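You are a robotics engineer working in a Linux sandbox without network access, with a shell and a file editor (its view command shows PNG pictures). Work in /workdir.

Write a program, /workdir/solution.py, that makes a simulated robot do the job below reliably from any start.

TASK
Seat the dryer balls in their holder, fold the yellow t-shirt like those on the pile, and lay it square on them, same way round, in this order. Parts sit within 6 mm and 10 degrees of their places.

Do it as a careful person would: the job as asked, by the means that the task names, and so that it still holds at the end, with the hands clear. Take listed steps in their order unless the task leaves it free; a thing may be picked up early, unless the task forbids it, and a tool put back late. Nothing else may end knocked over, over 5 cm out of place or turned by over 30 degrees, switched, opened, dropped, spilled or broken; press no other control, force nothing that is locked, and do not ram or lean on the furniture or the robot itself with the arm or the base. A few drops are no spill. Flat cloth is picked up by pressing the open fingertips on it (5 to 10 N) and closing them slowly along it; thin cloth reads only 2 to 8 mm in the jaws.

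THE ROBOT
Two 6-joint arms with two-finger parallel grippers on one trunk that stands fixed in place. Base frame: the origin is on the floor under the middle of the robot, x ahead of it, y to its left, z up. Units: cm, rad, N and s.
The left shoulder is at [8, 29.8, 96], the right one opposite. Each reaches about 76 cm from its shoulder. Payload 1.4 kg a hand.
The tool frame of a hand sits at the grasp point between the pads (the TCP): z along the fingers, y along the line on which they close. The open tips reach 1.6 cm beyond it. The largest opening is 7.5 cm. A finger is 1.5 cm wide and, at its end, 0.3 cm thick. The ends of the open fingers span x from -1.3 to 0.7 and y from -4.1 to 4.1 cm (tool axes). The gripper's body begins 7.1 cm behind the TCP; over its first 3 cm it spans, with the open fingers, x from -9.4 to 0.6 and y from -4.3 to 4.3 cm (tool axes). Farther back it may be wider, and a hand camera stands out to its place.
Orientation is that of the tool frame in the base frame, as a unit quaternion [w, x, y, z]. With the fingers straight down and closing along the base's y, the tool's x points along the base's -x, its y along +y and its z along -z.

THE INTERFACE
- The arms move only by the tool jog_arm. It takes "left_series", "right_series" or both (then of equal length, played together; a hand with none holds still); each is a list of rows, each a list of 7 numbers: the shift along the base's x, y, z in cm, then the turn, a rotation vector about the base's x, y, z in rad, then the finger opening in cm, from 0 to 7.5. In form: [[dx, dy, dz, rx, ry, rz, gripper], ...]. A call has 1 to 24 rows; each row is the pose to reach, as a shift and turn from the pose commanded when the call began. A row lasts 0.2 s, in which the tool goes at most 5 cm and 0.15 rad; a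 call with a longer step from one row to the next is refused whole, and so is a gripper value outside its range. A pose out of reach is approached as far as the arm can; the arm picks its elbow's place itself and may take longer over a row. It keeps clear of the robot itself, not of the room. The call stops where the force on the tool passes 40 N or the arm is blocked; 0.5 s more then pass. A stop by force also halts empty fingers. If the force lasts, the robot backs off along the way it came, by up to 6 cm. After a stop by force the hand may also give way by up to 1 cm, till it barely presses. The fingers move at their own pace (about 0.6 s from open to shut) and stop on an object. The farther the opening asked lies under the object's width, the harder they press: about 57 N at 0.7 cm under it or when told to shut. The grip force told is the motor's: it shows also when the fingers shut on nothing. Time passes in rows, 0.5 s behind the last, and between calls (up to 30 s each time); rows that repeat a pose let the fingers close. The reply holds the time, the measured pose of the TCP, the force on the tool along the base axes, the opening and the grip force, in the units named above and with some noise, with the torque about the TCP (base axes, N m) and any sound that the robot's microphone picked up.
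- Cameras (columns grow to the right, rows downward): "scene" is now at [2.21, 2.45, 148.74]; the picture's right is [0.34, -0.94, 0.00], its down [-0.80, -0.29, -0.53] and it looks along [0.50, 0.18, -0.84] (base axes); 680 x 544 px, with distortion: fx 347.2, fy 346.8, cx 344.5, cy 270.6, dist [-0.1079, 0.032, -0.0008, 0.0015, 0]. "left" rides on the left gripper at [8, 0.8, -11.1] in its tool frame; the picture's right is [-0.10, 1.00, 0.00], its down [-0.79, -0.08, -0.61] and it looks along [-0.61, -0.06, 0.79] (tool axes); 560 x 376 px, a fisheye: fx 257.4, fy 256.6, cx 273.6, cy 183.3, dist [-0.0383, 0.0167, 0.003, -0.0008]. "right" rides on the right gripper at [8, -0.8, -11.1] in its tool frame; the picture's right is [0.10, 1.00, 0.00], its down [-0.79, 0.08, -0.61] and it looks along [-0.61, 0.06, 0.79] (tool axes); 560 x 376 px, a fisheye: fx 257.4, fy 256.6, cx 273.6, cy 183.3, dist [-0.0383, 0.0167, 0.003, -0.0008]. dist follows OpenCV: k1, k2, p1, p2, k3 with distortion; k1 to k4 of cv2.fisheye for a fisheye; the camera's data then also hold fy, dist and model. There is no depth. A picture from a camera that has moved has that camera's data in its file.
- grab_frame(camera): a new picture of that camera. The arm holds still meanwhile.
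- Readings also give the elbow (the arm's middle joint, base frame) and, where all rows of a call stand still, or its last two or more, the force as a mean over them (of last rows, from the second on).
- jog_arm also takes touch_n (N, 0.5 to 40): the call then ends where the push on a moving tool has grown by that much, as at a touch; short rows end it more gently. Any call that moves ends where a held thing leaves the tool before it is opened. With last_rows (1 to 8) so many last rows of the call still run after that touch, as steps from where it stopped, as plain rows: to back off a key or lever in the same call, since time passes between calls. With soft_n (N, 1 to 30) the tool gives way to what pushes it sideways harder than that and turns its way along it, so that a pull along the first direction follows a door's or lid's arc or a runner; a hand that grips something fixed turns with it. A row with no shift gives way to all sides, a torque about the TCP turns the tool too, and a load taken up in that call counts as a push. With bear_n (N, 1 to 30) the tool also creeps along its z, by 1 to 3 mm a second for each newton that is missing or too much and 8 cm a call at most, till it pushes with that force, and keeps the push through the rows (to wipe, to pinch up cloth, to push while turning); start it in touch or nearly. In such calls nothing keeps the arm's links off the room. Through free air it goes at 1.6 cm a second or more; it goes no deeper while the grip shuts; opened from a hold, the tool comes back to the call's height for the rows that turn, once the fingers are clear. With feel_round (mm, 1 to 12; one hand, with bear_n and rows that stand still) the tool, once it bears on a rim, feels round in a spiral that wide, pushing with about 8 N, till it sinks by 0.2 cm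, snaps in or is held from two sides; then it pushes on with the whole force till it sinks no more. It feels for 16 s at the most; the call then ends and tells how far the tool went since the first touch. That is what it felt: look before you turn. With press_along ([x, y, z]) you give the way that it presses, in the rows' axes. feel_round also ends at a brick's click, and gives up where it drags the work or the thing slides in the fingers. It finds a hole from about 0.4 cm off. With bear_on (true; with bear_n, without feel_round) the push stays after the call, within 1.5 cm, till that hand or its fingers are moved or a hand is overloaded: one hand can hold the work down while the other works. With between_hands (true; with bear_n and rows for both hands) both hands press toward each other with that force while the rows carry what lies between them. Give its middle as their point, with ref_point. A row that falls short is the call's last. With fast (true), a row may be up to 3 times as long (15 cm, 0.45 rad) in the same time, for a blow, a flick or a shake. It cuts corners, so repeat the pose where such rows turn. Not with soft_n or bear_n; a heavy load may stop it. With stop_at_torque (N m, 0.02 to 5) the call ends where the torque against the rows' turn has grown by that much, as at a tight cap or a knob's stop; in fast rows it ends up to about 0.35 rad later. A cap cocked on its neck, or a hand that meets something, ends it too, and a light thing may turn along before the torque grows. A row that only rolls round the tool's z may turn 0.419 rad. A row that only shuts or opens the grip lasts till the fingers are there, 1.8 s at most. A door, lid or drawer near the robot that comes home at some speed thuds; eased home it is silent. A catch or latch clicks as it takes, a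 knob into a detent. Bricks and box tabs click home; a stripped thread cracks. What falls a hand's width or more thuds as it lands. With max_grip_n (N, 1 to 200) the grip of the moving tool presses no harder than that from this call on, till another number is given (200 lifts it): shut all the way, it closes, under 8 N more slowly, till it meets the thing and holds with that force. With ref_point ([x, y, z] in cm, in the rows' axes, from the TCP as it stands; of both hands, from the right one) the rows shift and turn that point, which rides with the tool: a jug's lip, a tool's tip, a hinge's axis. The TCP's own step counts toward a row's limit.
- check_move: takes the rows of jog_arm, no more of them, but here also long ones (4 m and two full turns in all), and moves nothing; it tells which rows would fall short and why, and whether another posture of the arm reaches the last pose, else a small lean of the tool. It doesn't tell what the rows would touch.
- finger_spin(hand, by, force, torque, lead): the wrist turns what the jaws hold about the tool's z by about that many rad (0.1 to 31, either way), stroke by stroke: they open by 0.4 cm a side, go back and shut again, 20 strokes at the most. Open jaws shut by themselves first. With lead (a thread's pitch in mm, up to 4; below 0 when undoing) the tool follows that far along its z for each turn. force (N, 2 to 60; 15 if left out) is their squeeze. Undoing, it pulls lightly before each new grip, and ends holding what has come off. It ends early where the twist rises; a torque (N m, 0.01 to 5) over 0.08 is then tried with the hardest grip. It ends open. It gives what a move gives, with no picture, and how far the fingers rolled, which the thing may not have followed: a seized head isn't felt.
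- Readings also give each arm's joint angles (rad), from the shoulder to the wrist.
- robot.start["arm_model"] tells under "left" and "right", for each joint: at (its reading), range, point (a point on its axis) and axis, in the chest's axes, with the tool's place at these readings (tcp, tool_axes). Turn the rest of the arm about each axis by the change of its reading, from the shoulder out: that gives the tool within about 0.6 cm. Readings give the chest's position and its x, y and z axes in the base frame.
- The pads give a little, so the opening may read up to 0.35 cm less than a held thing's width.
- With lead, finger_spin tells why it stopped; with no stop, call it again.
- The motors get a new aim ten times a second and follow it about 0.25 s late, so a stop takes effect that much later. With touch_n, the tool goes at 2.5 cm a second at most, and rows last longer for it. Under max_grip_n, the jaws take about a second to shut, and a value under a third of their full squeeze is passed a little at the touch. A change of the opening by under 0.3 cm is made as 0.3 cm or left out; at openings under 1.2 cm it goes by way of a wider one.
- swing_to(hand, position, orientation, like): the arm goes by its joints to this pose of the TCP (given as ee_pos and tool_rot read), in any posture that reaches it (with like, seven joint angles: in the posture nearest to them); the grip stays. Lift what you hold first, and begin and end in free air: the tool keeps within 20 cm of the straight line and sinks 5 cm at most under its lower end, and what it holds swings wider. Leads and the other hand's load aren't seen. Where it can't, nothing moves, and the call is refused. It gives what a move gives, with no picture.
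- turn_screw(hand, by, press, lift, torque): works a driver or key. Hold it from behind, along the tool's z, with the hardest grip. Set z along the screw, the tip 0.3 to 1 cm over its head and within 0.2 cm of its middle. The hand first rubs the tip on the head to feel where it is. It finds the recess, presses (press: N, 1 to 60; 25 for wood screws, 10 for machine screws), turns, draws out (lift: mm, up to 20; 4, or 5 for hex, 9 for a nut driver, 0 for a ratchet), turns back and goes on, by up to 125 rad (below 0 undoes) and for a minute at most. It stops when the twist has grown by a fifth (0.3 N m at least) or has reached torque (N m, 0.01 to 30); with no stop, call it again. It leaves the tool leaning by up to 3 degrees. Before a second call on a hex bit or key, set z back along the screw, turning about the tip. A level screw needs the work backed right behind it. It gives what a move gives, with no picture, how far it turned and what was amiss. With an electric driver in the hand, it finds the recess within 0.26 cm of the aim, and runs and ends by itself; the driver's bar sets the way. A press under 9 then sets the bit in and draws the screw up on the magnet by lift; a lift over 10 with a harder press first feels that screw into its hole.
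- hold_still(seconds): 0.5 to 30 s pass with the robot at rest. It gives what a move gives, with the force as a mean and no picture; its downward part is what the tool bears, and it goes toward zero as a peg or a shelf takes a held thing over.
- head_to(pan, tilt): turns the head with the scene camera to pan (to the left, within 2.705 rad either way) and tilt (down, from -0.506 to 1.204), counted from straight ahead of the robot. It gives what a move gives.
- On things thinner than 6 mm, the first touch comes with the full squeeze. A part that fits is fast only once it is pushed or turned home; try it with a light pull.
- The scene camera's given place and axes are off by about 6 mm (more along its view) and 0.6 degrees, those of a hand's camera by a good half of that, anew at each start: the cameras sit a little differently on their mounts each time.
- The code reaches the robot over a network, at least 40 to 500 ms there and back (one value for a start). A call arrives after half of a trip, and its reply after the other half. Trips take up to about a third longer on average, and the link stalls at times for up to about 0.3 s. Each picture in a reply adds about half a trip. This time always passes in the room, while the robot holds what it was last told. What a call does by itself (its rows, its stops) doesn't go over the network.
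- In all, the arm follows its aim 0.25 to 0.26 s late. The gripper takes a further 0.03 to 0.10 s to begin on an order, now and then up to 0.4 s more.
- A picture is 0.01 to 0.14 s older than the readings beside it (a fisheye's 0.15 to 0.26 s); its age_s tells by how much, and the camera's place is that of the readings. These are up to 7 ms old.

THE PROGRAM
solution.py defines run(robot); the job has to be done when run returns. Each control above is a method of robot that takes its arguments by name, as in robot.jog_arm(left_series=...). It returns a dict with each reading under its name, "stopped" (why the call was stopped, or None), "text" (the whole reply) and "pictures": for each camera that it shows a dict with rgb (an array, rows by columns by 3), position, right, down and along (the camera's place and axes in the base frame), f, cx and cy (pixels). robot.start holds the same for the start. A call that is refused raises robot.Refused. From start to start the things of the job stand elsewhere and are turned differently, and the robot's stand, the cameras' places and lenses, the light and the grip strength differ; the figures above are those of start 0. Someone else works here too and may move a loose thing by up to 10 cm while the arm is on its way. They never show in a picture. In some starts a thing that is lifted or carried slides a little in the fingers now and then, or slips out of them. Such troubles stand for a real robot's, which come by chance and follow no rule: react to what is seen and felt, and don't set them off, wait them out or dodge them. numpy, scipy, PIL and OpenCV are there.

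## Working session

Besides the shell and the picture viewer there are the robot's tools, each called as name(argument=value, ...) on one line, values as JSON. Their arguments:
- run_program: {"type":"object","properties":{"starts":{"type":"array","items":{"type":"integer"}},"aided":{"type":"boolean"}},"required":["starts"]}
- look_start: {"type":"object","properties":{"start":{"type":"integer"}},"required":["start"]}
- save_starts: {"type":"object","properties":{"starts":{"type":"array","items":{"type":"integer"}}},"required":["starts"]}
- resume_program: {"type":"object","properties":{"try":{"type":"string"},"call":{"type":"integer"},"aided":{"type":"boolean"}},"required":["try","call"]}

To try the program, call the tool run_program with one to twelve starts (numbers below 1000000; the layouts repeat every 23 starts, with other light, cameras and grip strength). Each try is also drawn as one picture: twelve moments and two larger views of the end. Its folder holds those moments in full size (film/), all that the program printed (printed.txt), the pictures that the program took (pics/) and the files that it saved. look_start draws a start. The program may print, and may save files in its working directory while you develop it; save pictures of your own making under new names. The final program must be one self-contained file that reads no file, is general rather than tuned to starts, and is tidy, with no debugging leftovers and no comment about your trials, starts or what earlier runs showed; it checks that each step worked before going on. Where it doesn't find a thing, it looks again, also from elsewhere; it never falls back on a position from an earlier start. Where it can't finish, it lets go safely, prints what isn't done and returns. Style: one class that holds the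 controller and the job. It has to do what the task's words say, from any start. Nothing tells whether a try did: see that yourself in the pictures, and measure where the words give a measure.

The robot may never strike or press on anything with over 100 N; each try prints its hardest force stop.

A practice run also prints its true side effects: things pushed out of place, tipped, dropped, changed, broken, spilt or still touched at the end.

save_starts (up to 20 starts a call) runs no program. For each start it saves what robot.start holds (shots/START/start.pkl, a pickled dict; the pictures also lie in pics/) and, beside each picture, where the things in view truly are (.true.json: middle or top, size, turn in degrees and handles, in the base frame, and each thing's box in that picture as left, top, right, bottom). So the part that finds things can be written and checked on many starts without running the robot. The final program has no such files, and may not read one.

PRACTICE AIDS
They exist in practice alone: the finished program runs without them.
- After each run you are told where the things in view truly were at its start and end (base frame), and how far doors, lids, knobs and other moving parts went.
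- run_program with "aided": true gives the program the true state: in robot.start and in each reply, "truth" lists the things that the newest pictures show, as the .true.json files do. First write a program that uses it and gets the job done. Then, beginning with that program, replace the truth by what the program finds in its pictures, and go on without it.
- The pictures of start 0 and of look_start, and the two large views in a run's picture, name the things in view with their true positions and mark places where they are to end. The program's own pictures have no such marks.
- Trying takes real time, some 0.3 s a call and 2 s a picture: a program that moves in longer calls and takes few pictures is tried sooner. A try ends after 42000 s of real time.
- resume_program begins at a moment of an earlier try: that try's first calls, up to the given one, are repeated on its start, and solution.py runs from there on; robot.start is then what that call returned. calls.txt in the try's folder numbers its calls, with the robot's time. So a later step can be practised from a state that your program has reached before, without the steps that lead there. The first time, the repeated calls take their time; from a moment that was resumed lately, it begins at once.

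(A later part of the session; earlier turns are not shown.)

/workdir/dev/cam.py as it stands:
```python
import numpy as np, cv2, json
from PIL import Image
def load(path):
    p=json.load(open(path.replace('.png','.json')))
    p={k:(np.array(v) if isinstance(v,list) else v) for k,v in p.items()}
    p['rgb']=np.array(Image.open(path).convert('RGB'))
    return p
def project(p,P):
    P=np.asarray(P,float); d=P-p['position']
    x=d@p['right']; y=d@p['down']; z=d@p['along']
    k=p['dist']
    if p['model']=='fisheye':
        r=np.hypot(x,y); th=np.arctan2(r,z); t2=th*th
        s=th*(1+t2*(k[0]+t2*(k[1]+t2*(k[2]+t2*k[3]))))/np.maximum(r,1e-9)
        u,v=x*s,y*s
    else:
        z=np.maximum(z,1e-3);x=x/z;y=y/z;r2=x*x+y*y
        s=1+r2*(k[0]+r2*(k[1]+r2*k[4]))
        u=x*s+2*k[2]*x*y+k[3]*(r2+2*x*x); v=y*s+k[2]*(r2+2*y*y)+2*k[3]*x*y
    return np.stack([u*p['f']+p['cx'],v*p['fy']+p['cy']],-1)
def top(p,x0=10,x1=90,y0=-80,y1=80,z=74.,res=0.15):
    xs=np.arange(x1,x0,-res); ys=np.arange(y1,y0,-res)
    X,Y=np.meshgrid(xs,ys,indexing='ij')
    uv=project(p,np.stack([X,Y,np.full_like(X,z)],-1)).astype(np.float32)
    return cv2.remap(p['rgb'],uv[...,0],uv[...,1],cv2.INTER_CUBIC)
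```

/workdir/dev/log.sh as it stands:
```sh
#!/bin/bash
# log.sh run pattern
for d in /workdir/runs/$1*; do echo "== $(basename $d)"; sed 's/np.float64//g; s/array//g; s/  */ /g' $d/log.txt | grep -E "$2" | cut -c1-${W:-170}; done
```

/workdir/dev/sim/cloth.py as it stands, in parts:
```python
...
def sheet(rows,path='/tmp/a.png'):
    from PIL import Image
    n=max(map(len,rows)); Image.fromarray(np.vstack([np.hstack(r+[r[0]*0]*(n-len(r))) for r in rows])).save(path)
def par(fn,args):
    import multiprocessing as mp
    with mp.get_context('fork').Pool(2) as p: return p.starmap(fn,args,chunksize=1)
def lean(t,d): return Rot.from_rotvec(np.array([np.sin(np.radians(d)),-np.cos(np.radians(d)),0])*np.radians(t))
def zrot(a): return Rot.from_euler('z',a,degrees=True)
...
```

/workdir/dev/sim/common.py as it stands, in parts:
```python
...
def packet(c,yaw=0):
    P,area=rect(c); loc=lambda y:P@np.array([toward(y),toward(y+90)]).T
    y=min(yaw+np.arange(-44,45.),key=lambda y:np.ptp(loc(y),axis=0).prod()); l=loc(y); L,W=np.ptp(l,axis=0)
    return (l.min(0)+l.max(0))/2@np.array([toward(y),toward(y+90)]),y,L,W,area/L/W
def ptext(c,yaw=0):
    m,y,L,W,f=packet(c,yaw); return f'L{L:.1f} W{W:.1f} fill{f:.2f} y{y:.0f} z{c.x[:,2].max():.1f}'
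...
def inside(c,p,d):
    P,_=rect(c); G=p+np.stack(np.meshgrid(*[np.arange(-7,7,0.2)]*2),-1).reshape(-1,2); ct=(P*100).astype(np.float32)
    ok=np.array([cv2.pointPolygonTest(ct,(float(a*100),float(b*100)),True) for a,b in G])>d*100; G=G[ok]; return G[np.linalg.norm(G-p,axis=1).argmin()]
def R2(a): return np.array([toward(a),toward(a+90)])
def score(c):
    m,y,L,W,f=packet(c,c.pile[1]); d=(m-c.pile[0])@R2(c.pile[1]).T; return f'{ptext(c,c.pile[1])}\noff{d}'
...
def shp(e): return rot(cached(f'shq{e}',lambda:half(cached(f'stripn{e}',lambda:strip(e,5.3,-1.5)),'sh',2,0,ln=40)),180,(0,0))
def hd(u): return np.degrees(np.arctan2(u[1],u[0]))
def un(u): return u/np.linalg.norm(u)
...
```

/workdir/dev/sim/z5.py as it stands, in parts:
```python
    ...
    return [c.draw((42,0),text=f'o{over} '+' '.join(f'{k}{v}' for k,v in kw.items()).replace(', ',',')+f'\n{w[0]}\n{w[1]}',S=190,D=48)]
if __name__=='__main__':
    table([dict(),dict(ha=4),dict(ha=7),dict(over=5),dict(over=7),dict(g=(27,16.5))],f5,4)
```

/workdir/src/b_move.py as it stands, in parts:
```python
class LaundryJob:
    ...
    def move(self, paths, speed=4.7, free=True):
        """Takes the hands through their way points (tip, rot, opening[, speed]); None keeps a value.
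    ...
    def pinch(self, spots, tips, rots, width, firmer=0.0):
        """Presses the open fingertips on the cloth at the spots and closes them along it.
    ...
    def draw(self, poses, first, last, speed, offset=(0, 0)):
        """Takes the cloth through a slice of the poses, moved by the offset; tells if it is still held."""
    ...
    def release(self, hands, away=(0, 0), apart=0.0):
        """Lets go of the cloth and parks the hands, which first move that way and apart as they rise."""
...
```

View /tmp/a.png

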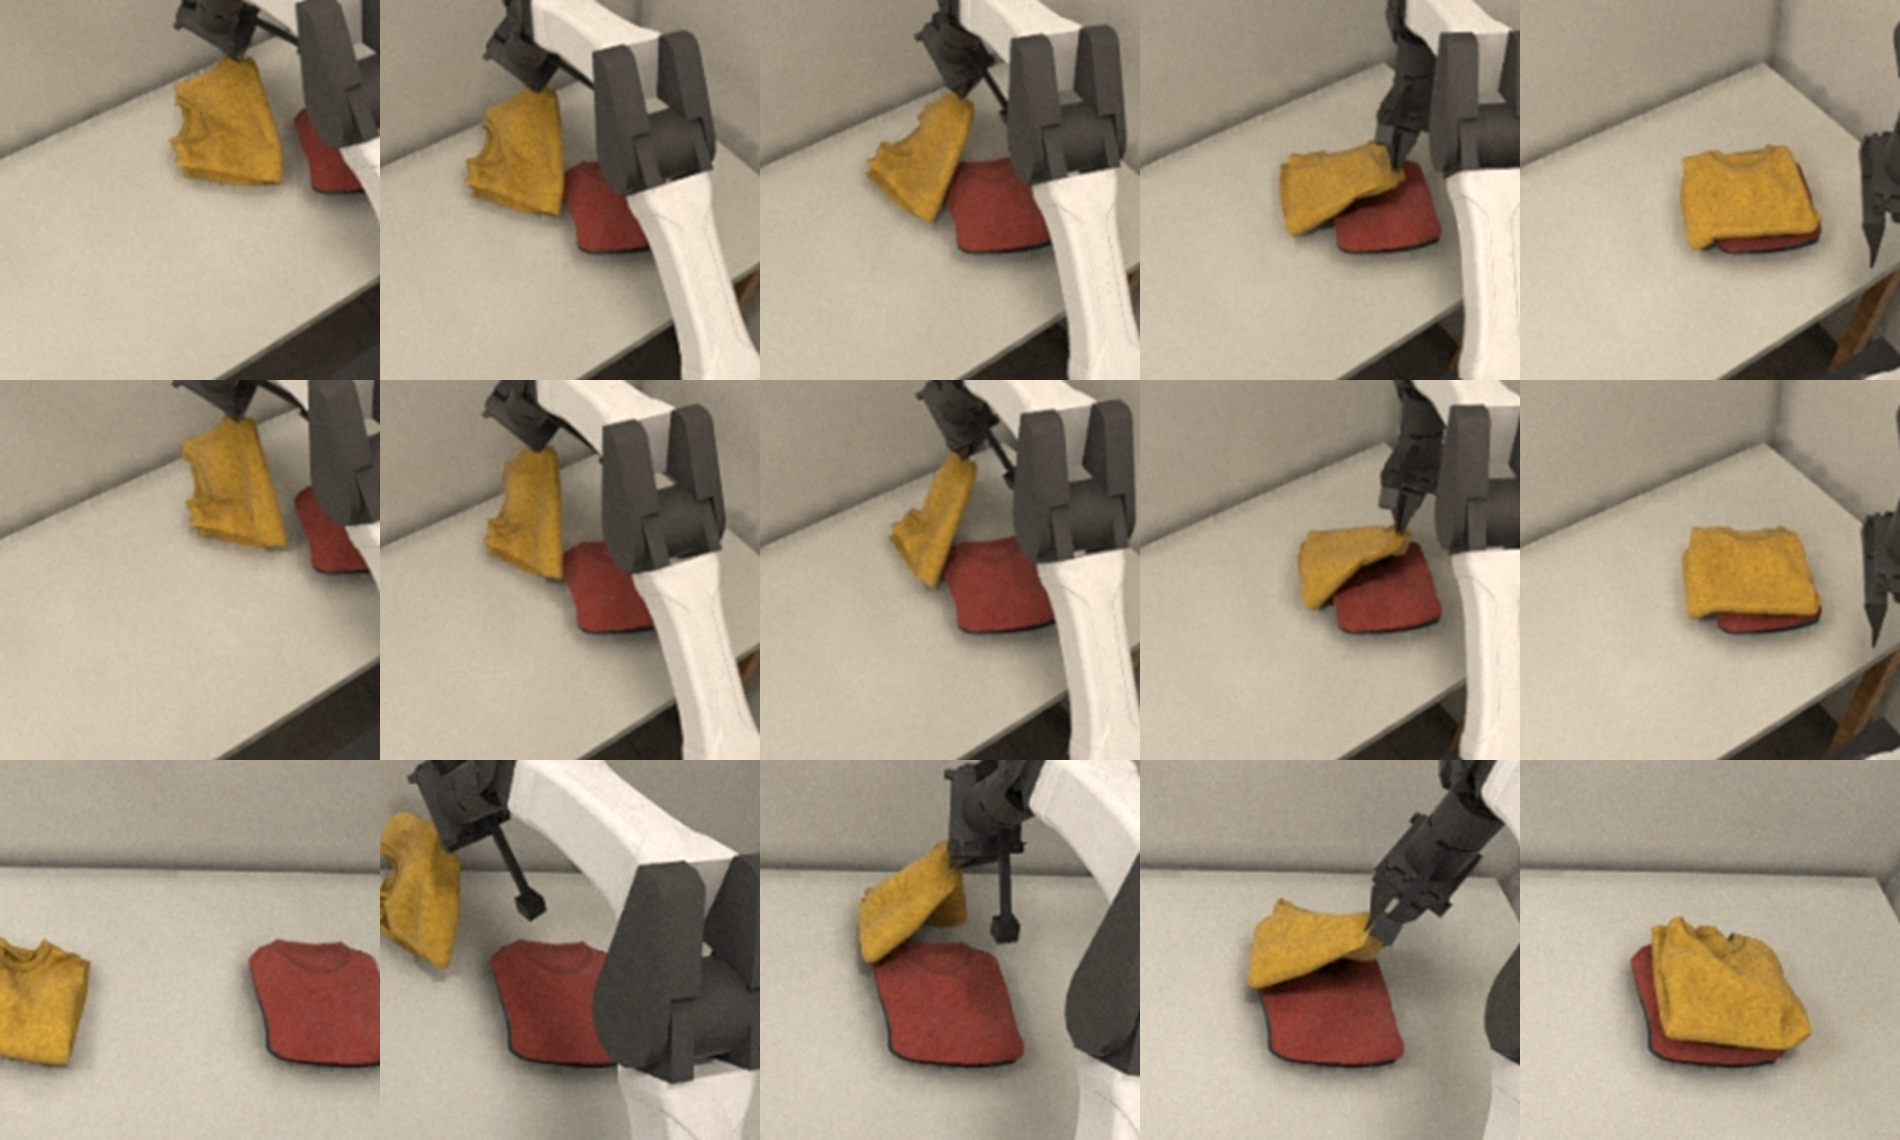

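```bash
cd /workdir/dev/sim; ls /tmp/sim_*.pkl; cat > w1.py <<'EOF'
from common import *
PC=np.array([0.,-40.])
def carry(e,prof,tilt=(45,10),top=29,d=1.1,sp=14,again=0,pyaw=0):
    c=shp(e); c.pile=(PC,pyaw); m,y,L,W,f=packet(c)
    spot=inside(c,m+np.array([-L/2,-W/2])@R2(y),d); loc=(spot-m)@R2(y).T; goal=PC+loc@R2(pyaw); back=un(PC-goal); b0=un(m-spot); turn=zrot(pyaw-y)
    c.pinch({'r':(spot,hd(b0))},4); ims=[]
    P=lambda p,z,t,r=zrot(0):((*p,z),lean(t,-15)*r)
    c.move({'r':[P(spot+1*b0,4,0),P(spot+5*b0,13,10),P(spot+10*b0,21,25),P(spot+12*b0,top+2,tilt[0])]},sp)
    lay=[P(goal+k*back,4+z,np.interp(k,(2,22),tilt[::-1]),turn) for k,z in prof]
    c.move({'r':[P(goal+prof[0][0]*back,top+2,tilt[0],turn)]},sp); ims.append(c.draw(PC,D=44,S=150,text=f'{c.x[:,2].min():.1f}'))
    c.move({'r':lay},sp*0.8)
    for _ in range(again):
        c.move({'r':lay[::-1]},sp); c.move({'r':lay},sp*0.8)
    c.release(); ims.append(c.draw(PC,D=34,S=150,text=score(c).replace(' fill',' f').replace(' y','\ny')))
    return ims
A=[(22,26),(21,21),(15,15),(7.5,8),(1.5,2.8),(1.1,1.6)]
B=[(25,26),(22,21),(14,15),(7.5,9),(1.5,2.8),(1.1,1.6)]
C=[(18,26),(14,21),(8,15),(3.5,8),(1.1,2.8),(1.1,1.6)]
if __name__=='__main__':
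    V=[dict(prof=A),dict(prof=B),dict(prof=C),dict(prof=B,tilt=(0,0)),dict(prof=B,again=1)]
    R=par(go,[(lambda:0,)]) if 0 else None
    def f(e,kw): return carry(e,**kw)
    import __main__; __main__.f=f
    R=par(f,[(e,v) for v in V for e in range(4)])
    sheet([[shp(e).draw(D=34,S=150,text=ptext(shp(e)).replace(' y','\ny'))]+sum(R[e::4],[]) for e in range(4)])
EOF
time python3 w1.py
```

```text
/tmp/sim_one0.pkl
/tmp/sim_one1.pkl
/tmp/sim_one2.pkl
/tmp/sim_one3.pkl
/tmp/sim_pack0.pkl
/tmp/sim_pack1.pkl
/tmp/sim_pack2.pkl
/tmp/sim_pack3.pkl
/tmp/sim_shp0.pkl
/tmp/sim_shp3.pkl
/tmp/sim_shp4.pkl
/tmp/sim_shp5.pkl
/tmp/sim_shp6.pkl
/tmp/sim_shp7.pkl
/tmp/sim_shq0.pkl
/tmp/sim_shq1.pkl
/tmp/sim_shq2.pkl
/tmp/sim_shq3.pkl
/tmp/sim_strip0.pkl
/tmp/sim_strip1.pkl
/tmp/sim_strip2.pkl
/tmp/sim_strip3.pkl
/tmp/sim_strip4.pkl
/tmp/sim_strip5.pkl
/tmp/sim_strip6.pkl
/tmp/sim_strip7.pkl
/tmp/sim_stripn0.pkl
/tmp/sim_stripn1.pkl
/tmp/sim_stripn2.pkl
/tmp/sim_stripn3.pkl
/tmp/sim_y1_0_0.pkl
/tmp/sim_y1_0_1.pkl
/tmp/sim_y1_0_2.pkl
/tmp/sim_y1_0_3.pkl
/tmp/sim_y1_0_4.pkl
/tmp/sim_y1_0_5.pkl
/tmp/sim_y1_1_0.pkl
/tmp/sim_y1_1_1.pkl
/tmp/sim_y1_1_2.pkl
/tmp/sim_y1_1_3.pkl
/tmp/sim_y1_1_4.pkl
/tmp/sim_y1_1_5.pkl
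/tmp/sim_y1_2_0.pkl
/tmp/sim_y1_2_1.pkl
/tmp/sim_y1_2_2.pkl
/tmp/sim_y1_2_3.pkl
/tmp/sim_y1_2_4.pkl
/tmp/sim_y1_2_5.pkl
/tmp/sim_y1_3_0.pkl
/tmp/sim_y1_3_1.pkl
/tmp/sim_y1_3_2.pkl
/tmp/sim_y1_3_3.pkl
/tmp/sim_y1_3_4.pkl
/tmp/sim_y1_3_5.pkl
/tmp/sim_y2_0_0.pkl
/tmp/sim_y2_0_1.pkl
/tmp/sim_y2_0_2.pkl
/tmp/sim_y2_0_3.pkl
/tmp/sim_y2_0_4.pkl
/tmp/sim_y2_0_5.pkl
/tmp/sim_y2_1_0.pkl
/tmp/sim_y2_1_1.pkl
/tmp/sim_y2_1_2.pkl
/tmp/sim_y2_1_3.pkl
/tmp/sim_y2_1_4.pkl
/tmp/sim_y2_1_5.pkl
/tmp/sim_y2_2_0.pkl
/tmp/sim_y2_2_1.pkl
/tmp/sim_y2_2_2.pkl
/tmp/sim_y2_2_3.pkl
/tmp/sim_y2_2_4.pkl
/tmp/sim_y2_2_5.pkl
/tmp/sim_y2_3_0.pkl
/tmp/sim_y2_3_1.pkl
/tmp/sim_y2_3_2.pkl
/tmp/sim_y2_3_3.pkl
/tmp/sim_y2_3_4.pkl
/tmp/sim_y2_3_5.pkl
real	1m13.675s
user	2m25.595s
sys	0m0.267s
```

View /tmp/a.png

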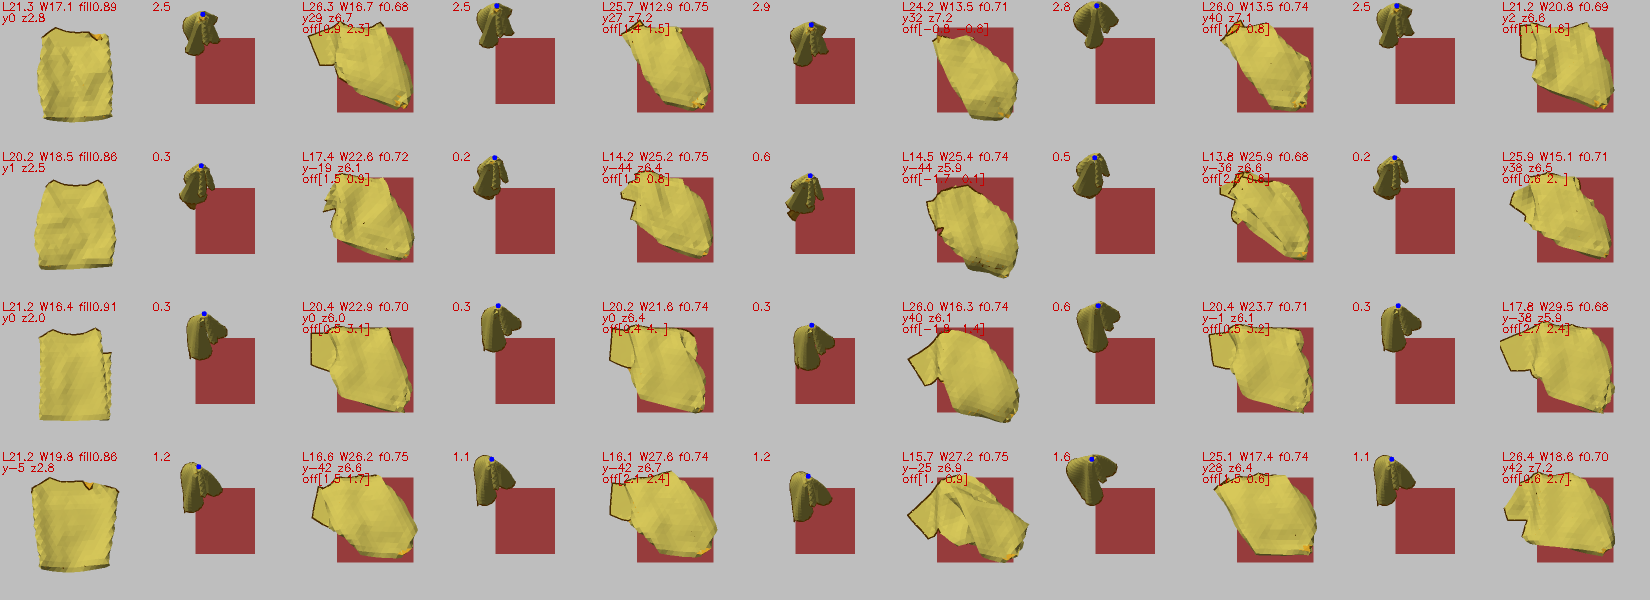

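```bash
cd /workdir; S=230 C=8 D=44 P='[0,1,2,3]' python3 dev/ends.py 042; W=200 dev/log.sh 042 'DRAG|tow bend|RESULT' | awk '/==/{n=0} /RESULT/{n++; if(n>1) next} {print}'
```

```text
== 042_start324
 tow bend 2.59 ok False len 79.36 max x 81.0 r 80.53
DRAG [ 48.8 -11.4] [ 53.7 -58.2] turn -30.0
RESULT [ 1.9 -2.2] -15.86 19.93 18.56
== 042_start325
 tow bend 19.62 ok True len 72.17 max x 69.87 r 65.46
DRAG [43.8 -5.8] [ 42.9 -60.2] turn -1.02
RESULT [0.3 3. ] 0.71 20.9 18.1
== 042_start328
 tow bend 15.08 ok True len 54.26 max x 66.77 r 61.36
DRAG [ 46.8 -12.4] [ 46.8 -58.8] turn 3.54
RESULT [-0.1 2.5] 6.67 19.23 21.39
== 042_start330
 tow bend 22.42 ok True len 73.44 max x 62.43 r 62.29
DRAG [ 45. -12.8] [ 33. -72.9] turn -7.86
RESULT [-2. 1.8] 9.99 19.8 17.66
== 042_start331
 tow bend 9.2 ok True len 26.45 max x 56.68 r 51.34
DRAG [ 49.6 -19.4] [ 55.2 -54.5] turn 22.98
RESULT [1.9 7. ] 21.26 29.24 29.15
== 042_start332
== 042_start334
 tow bend 7.39 ok True len 20.05 max x 46.51 r 41.83
DRAG [ 46.4 -19.2] [ 42.1 -49.8] turn 29.92
RESULT [0.3 2.7] 10.13 19.51 23.75
== 042_start336
 tow bend 10.67 ok True len 35.89 max x 56.64 r 51.95
DRAG [46.6 -6.2] [ 41.1 -42.8] turn 3.5
RESULT [0.3 3.5] 8.13 20.08 22.33
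== 042_start338
 tow bend 19.15 ok True len 68.35 max x 68.78 r 64.19
DRAG [47. -8.8] [ 38.3 -54.4] turn -36.16
RESULT [-1. 3.9] 12.62 21.6 22.64
== 042_start340
 tow bend 11.55 ok True len 52.74 max x 66.64 r 60.64
DRAG [ 43.8 -10.2] [ 44.1 -46.5] turn 3.21
RESULT [2.1 0.4] 1.13 20.14 19.53
== 042_start343
 tow bend 17.33 ok True len 67.79 max x 72.58 r 67.67
DRAG [46. -8.4] [ 46.5 -57.5] turn 1.01
RESULT [0.2 2.6] 5.4 20.18 16.92
== 042_start344
 tow bend 14.63 ok True len 48.27 max x 61.1 r 55.39
DRAG [ 47.4 -11.4] [ 44.8 -59.6] turn 15.21
RESULT [0.6 2. ] 3.71 20.41 17.3
```

View /tmp/a.png

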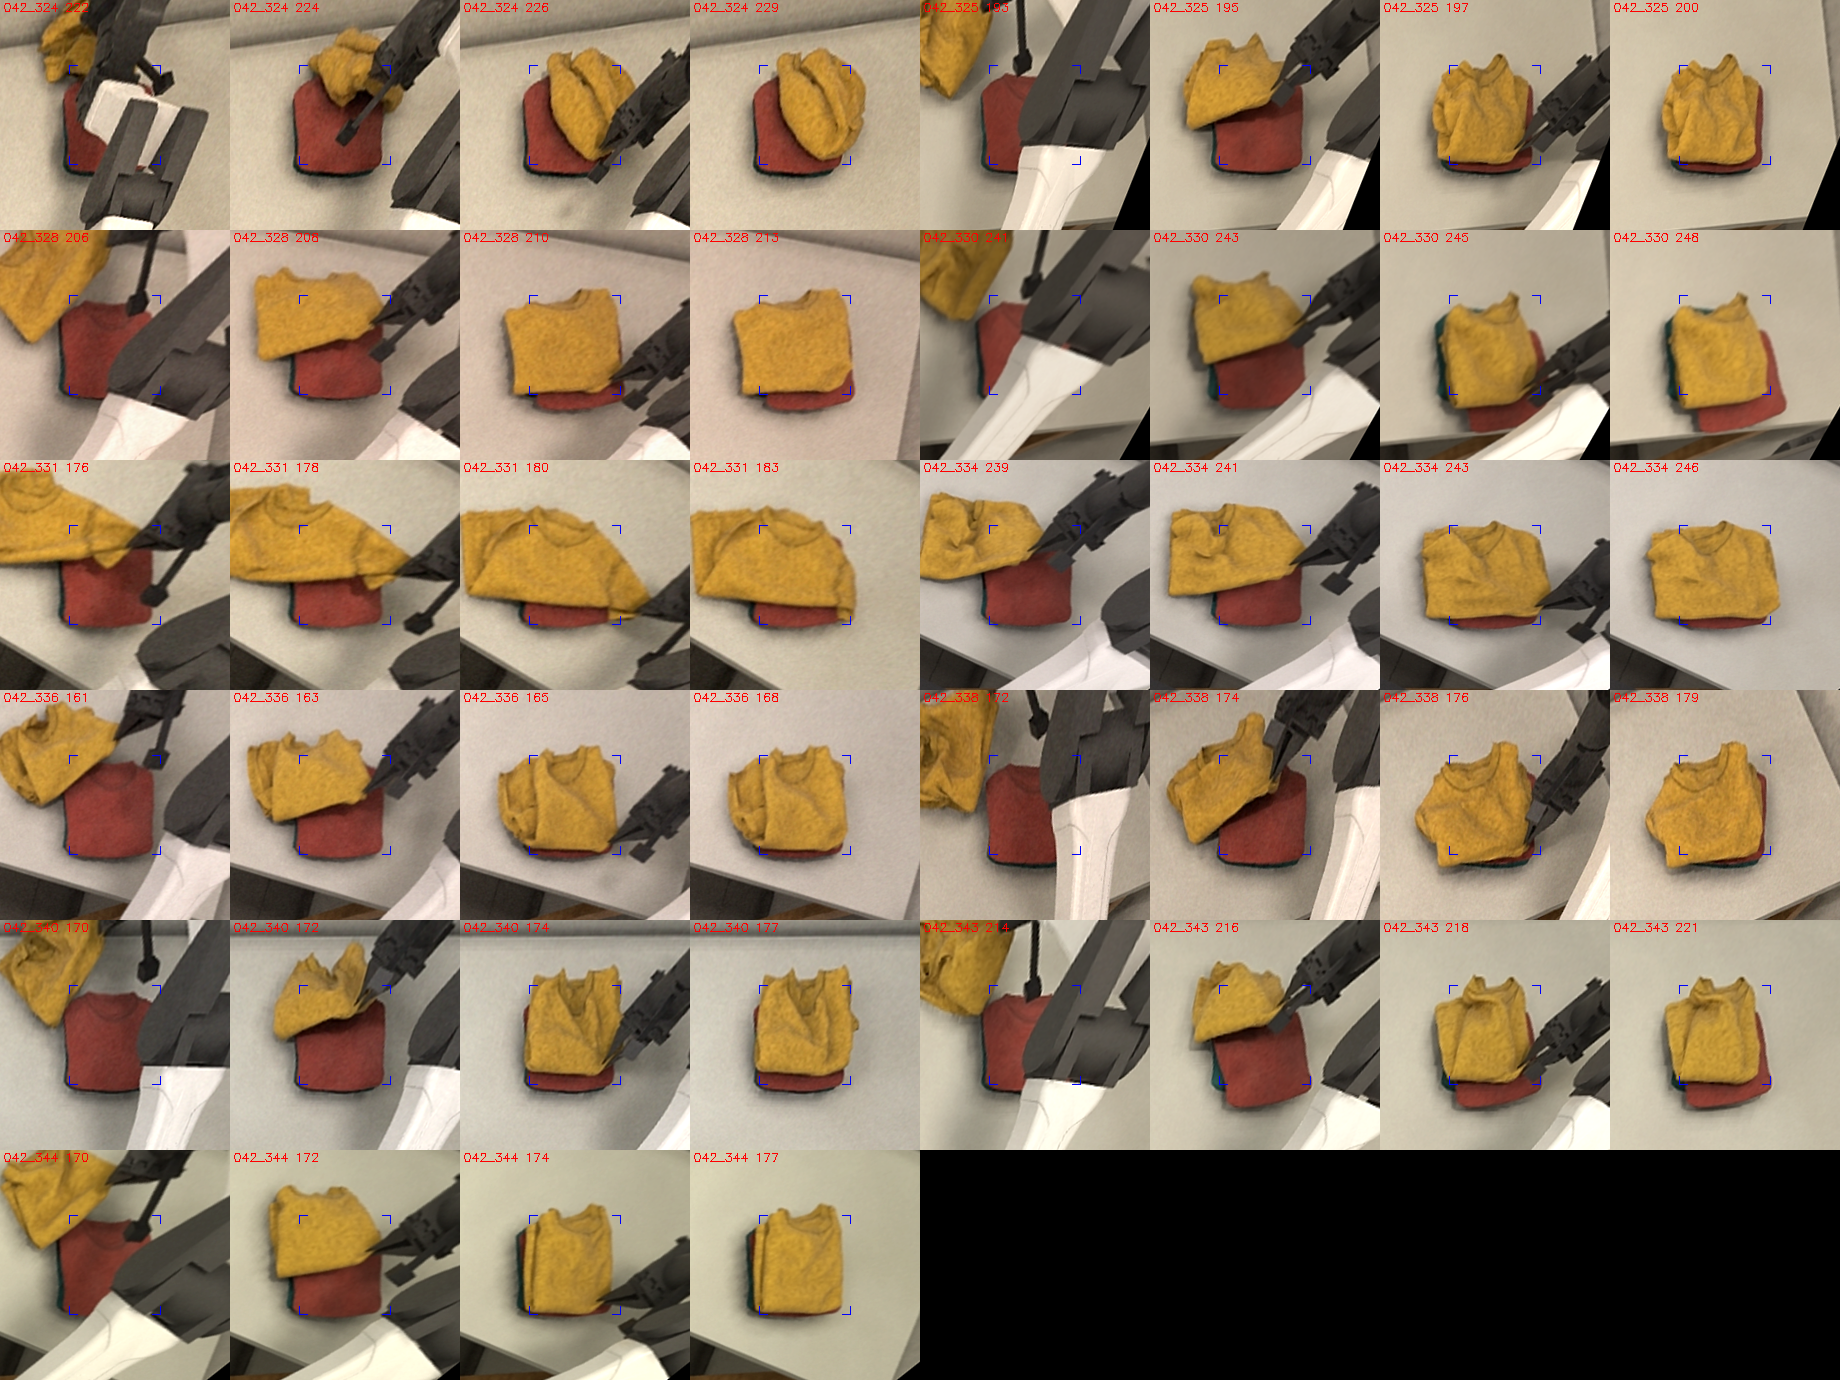

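```bash
cd /workdir/dev/sim; grep -l pile *.py; for f in x5 x6 x7 x8; do echo "### $f"; cat $f.py | cut -c1-250; done | head -120
```

```text
cloth.py
common.py
w1.py
x3.py
x4.py
x5.py
### x5
from common import *
def drag(e,sa,sb,h,ang=0,d=1.5,width=4):
    c=shp(e); ims=[]; D=lambda t='',ce=None:ims.append(c.draw(ce,text=t,S=170,D=36))
    m,y,L,W,f=packet(c); spot=inside(c,m+np.array([sa*L/2,sb*W/2])@R2(y),d); u=un(spot-m); c.pile=(m+36*u,y); goal=spot+36*u
    if (sa,sb,h)==V[0][:3]: D(f'e{e} '+ptext(c))
    c.pinch({0:(spot,hd(u)+ang)},width)
    c.move({0:[(*(spot+u*1),3),(*(spot+u*6),h),(*(spot+u*20),h+0.5)]},10); D(f'{sa} {sb} h{h} {ang}',c.pile[0]-8*u)
    c.move({0:[(*(goal-4*u),max(h,7)),(*goal,5.7)]},10); c.release(); D(score(c),c.pile[0]); return ims
V=[(1,-1,7),(0,-1,7),(0,-1,11),(-1,-1,7),(-1,0,8)]
par(shp,[(e,) for e in range(4)])
R=par(drag,[(e,*v) for v in V for e in range(4)])
sheet([sum(R[e::4],[]) for e in range(4)])
### x6
from common import *
def peel(e,h):
    c=pack(e); ims=[]; D=lambda t='',ce=None:ims.append(c.draw(ce,text=t,S=170,D=36))
    m,y,L,W,f=packet(c); spot=inside(c,m+np.array([-L/2,W/2])@R2(y),1.5); u=un(m-spot)
    c.pinch({0:(spot,hd(u))},4)
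    c.move({0:[(*(spot+u*h*0.4),h*0.7),(*(spot+u*h),h),(*(spot+u*30),h)]},12); D(f'e{e} peel {h}')
    c.move({0:[(*(spot+u*48),h),(*(spot+u*58),3)]},12); c.release(); D(ptext(c,90)); return ims
def two(e,kind,sp=1.0):
    c=pack(e); ims=[]; D=lambda t='',ce=None:ims.append(c.draw(ce,text=t,S=170,D=36))
    m,y,L,W,f=packet(c)
    loc,u={'open':([(L/2-3,W/2-2),(L/2-3,-W/2+2)],y+180),'fold':([(-L/2+1.4,W/2-2),(-L/2+1.4,-W/2+2)],y),'side':([(L/2-3.5,W/2-1.4),(-L/2+2,W/2-1.4)],y-90)}[kind]
    S=[m+np.array(l)@R2(y) for l in loc]; U=toward(u); c.pinch({k:(S[k],u) for k in (0,1)},4); t=0.5*un(S[0]-S[1]); S=[S[0]+t,S[1]-t]; R=(W if kind=='side' else L)-1.4
    A=arc(0,2*R+1,(25,50,75,100,125,150,175),0.9)
    c.move({k:[(*(S[k]+U*q),z) for q,z in A[:4]] for k in (0,1)},17*sp); D(f'e{e} {kind}')
    c.move({k:[(*(S[k]+U*q),z) for q,z in A[4:]] for k in (0,1)},17*sp); c.release(); D(ptext(c,0)); return ims
V=[(peel,6),(peel,11),(two,'open'),(two,'fold'),(two,'side')]
R=par(go,[(v[0],e,*v[1:]) for v in V for e in range(4)])
sheet([sum(R[e::4],[]) for e in range(4)])
### x7
from common import *
def sleeve(c,s,end,da=0,at=(26.5,20)):
    a,b=near(c,at[0],at[1]*s); b*=s; c.pinch({s:((a,s*b),90)})
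    c.move({s:[((a+da*t/42,s*q,z),lean(t,180)) for (q,z),t in zip(arc(b,end,(35,80,130))+[(end,2.3)],(7,21,35,42))]},16); c.release(T=0.5)
def corner(c,s,end,da,ang):
    P=pts(c); P=P[P[:,0]<6]; p=P[(P@(-1,s)).argmax()]; a,b=inside(c,p,1.0); b*=s; c.pinch({s:((a,s*b),ang*s)})
    c.move({s:[(a+da*t,s*q,z) for (q,z),t in zip(arc(b,end,(35,80,130))+[(end,1.5)],(0.3,0.6,0.9,1))]},12); c.release(T=0.5)
def f(e,end,hem,da,ang,mid):
    c=new(e); ims=[]; D=lambda t='':ims.append(c.draw((19,0),text=t,S=200,D=50))
    sleeve(c,1,end); sleeve(c,-1,end); D(f'e{e} {end} {hem} {da} {ang}')
    corner(c,1,hem,da,ang); corner(c,-1,hem,da,ang); D(wtext(c)); return ims
if __name__=='__main__':
    V=[(-1,5.5,0,0,0),(-1,5.5,-1.5,0,0),(-1,5.5,-1.5,90,0),(-2,4.5,-1,45,0),(-2,5,-3,0,0)]
    R=par(f,[(e,*v) for v in V for e in range(4)])
    sheet([sum(R[k:k+4],[]) for k in range(0,len(R),4)])
### x8
from common import *
def f(e,kw):
    c=shoulders(stripn(e),**kw); return [c.draw(None,text=' '.join(f'{k}{v}' for k,v in kw.items())+'\n'+ptext(c),S=185,D=32)]
V=[{},dict(d=2),dict(d=2,ang=90),dict(d=1.5,ang=45),dict(d=2,b=4.5),dict(d=2,hk=0.5),dict(d=2,inw=0),dict(d=2,pull=8),dict(b=0,d=1.5,ang=0),dict(b=0,d=5,ang=0)]
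R=par(f,[(e,v) for v in V for e in range(4)])
sheet([sum(R[e::4],[]) for e in range(4)])
```

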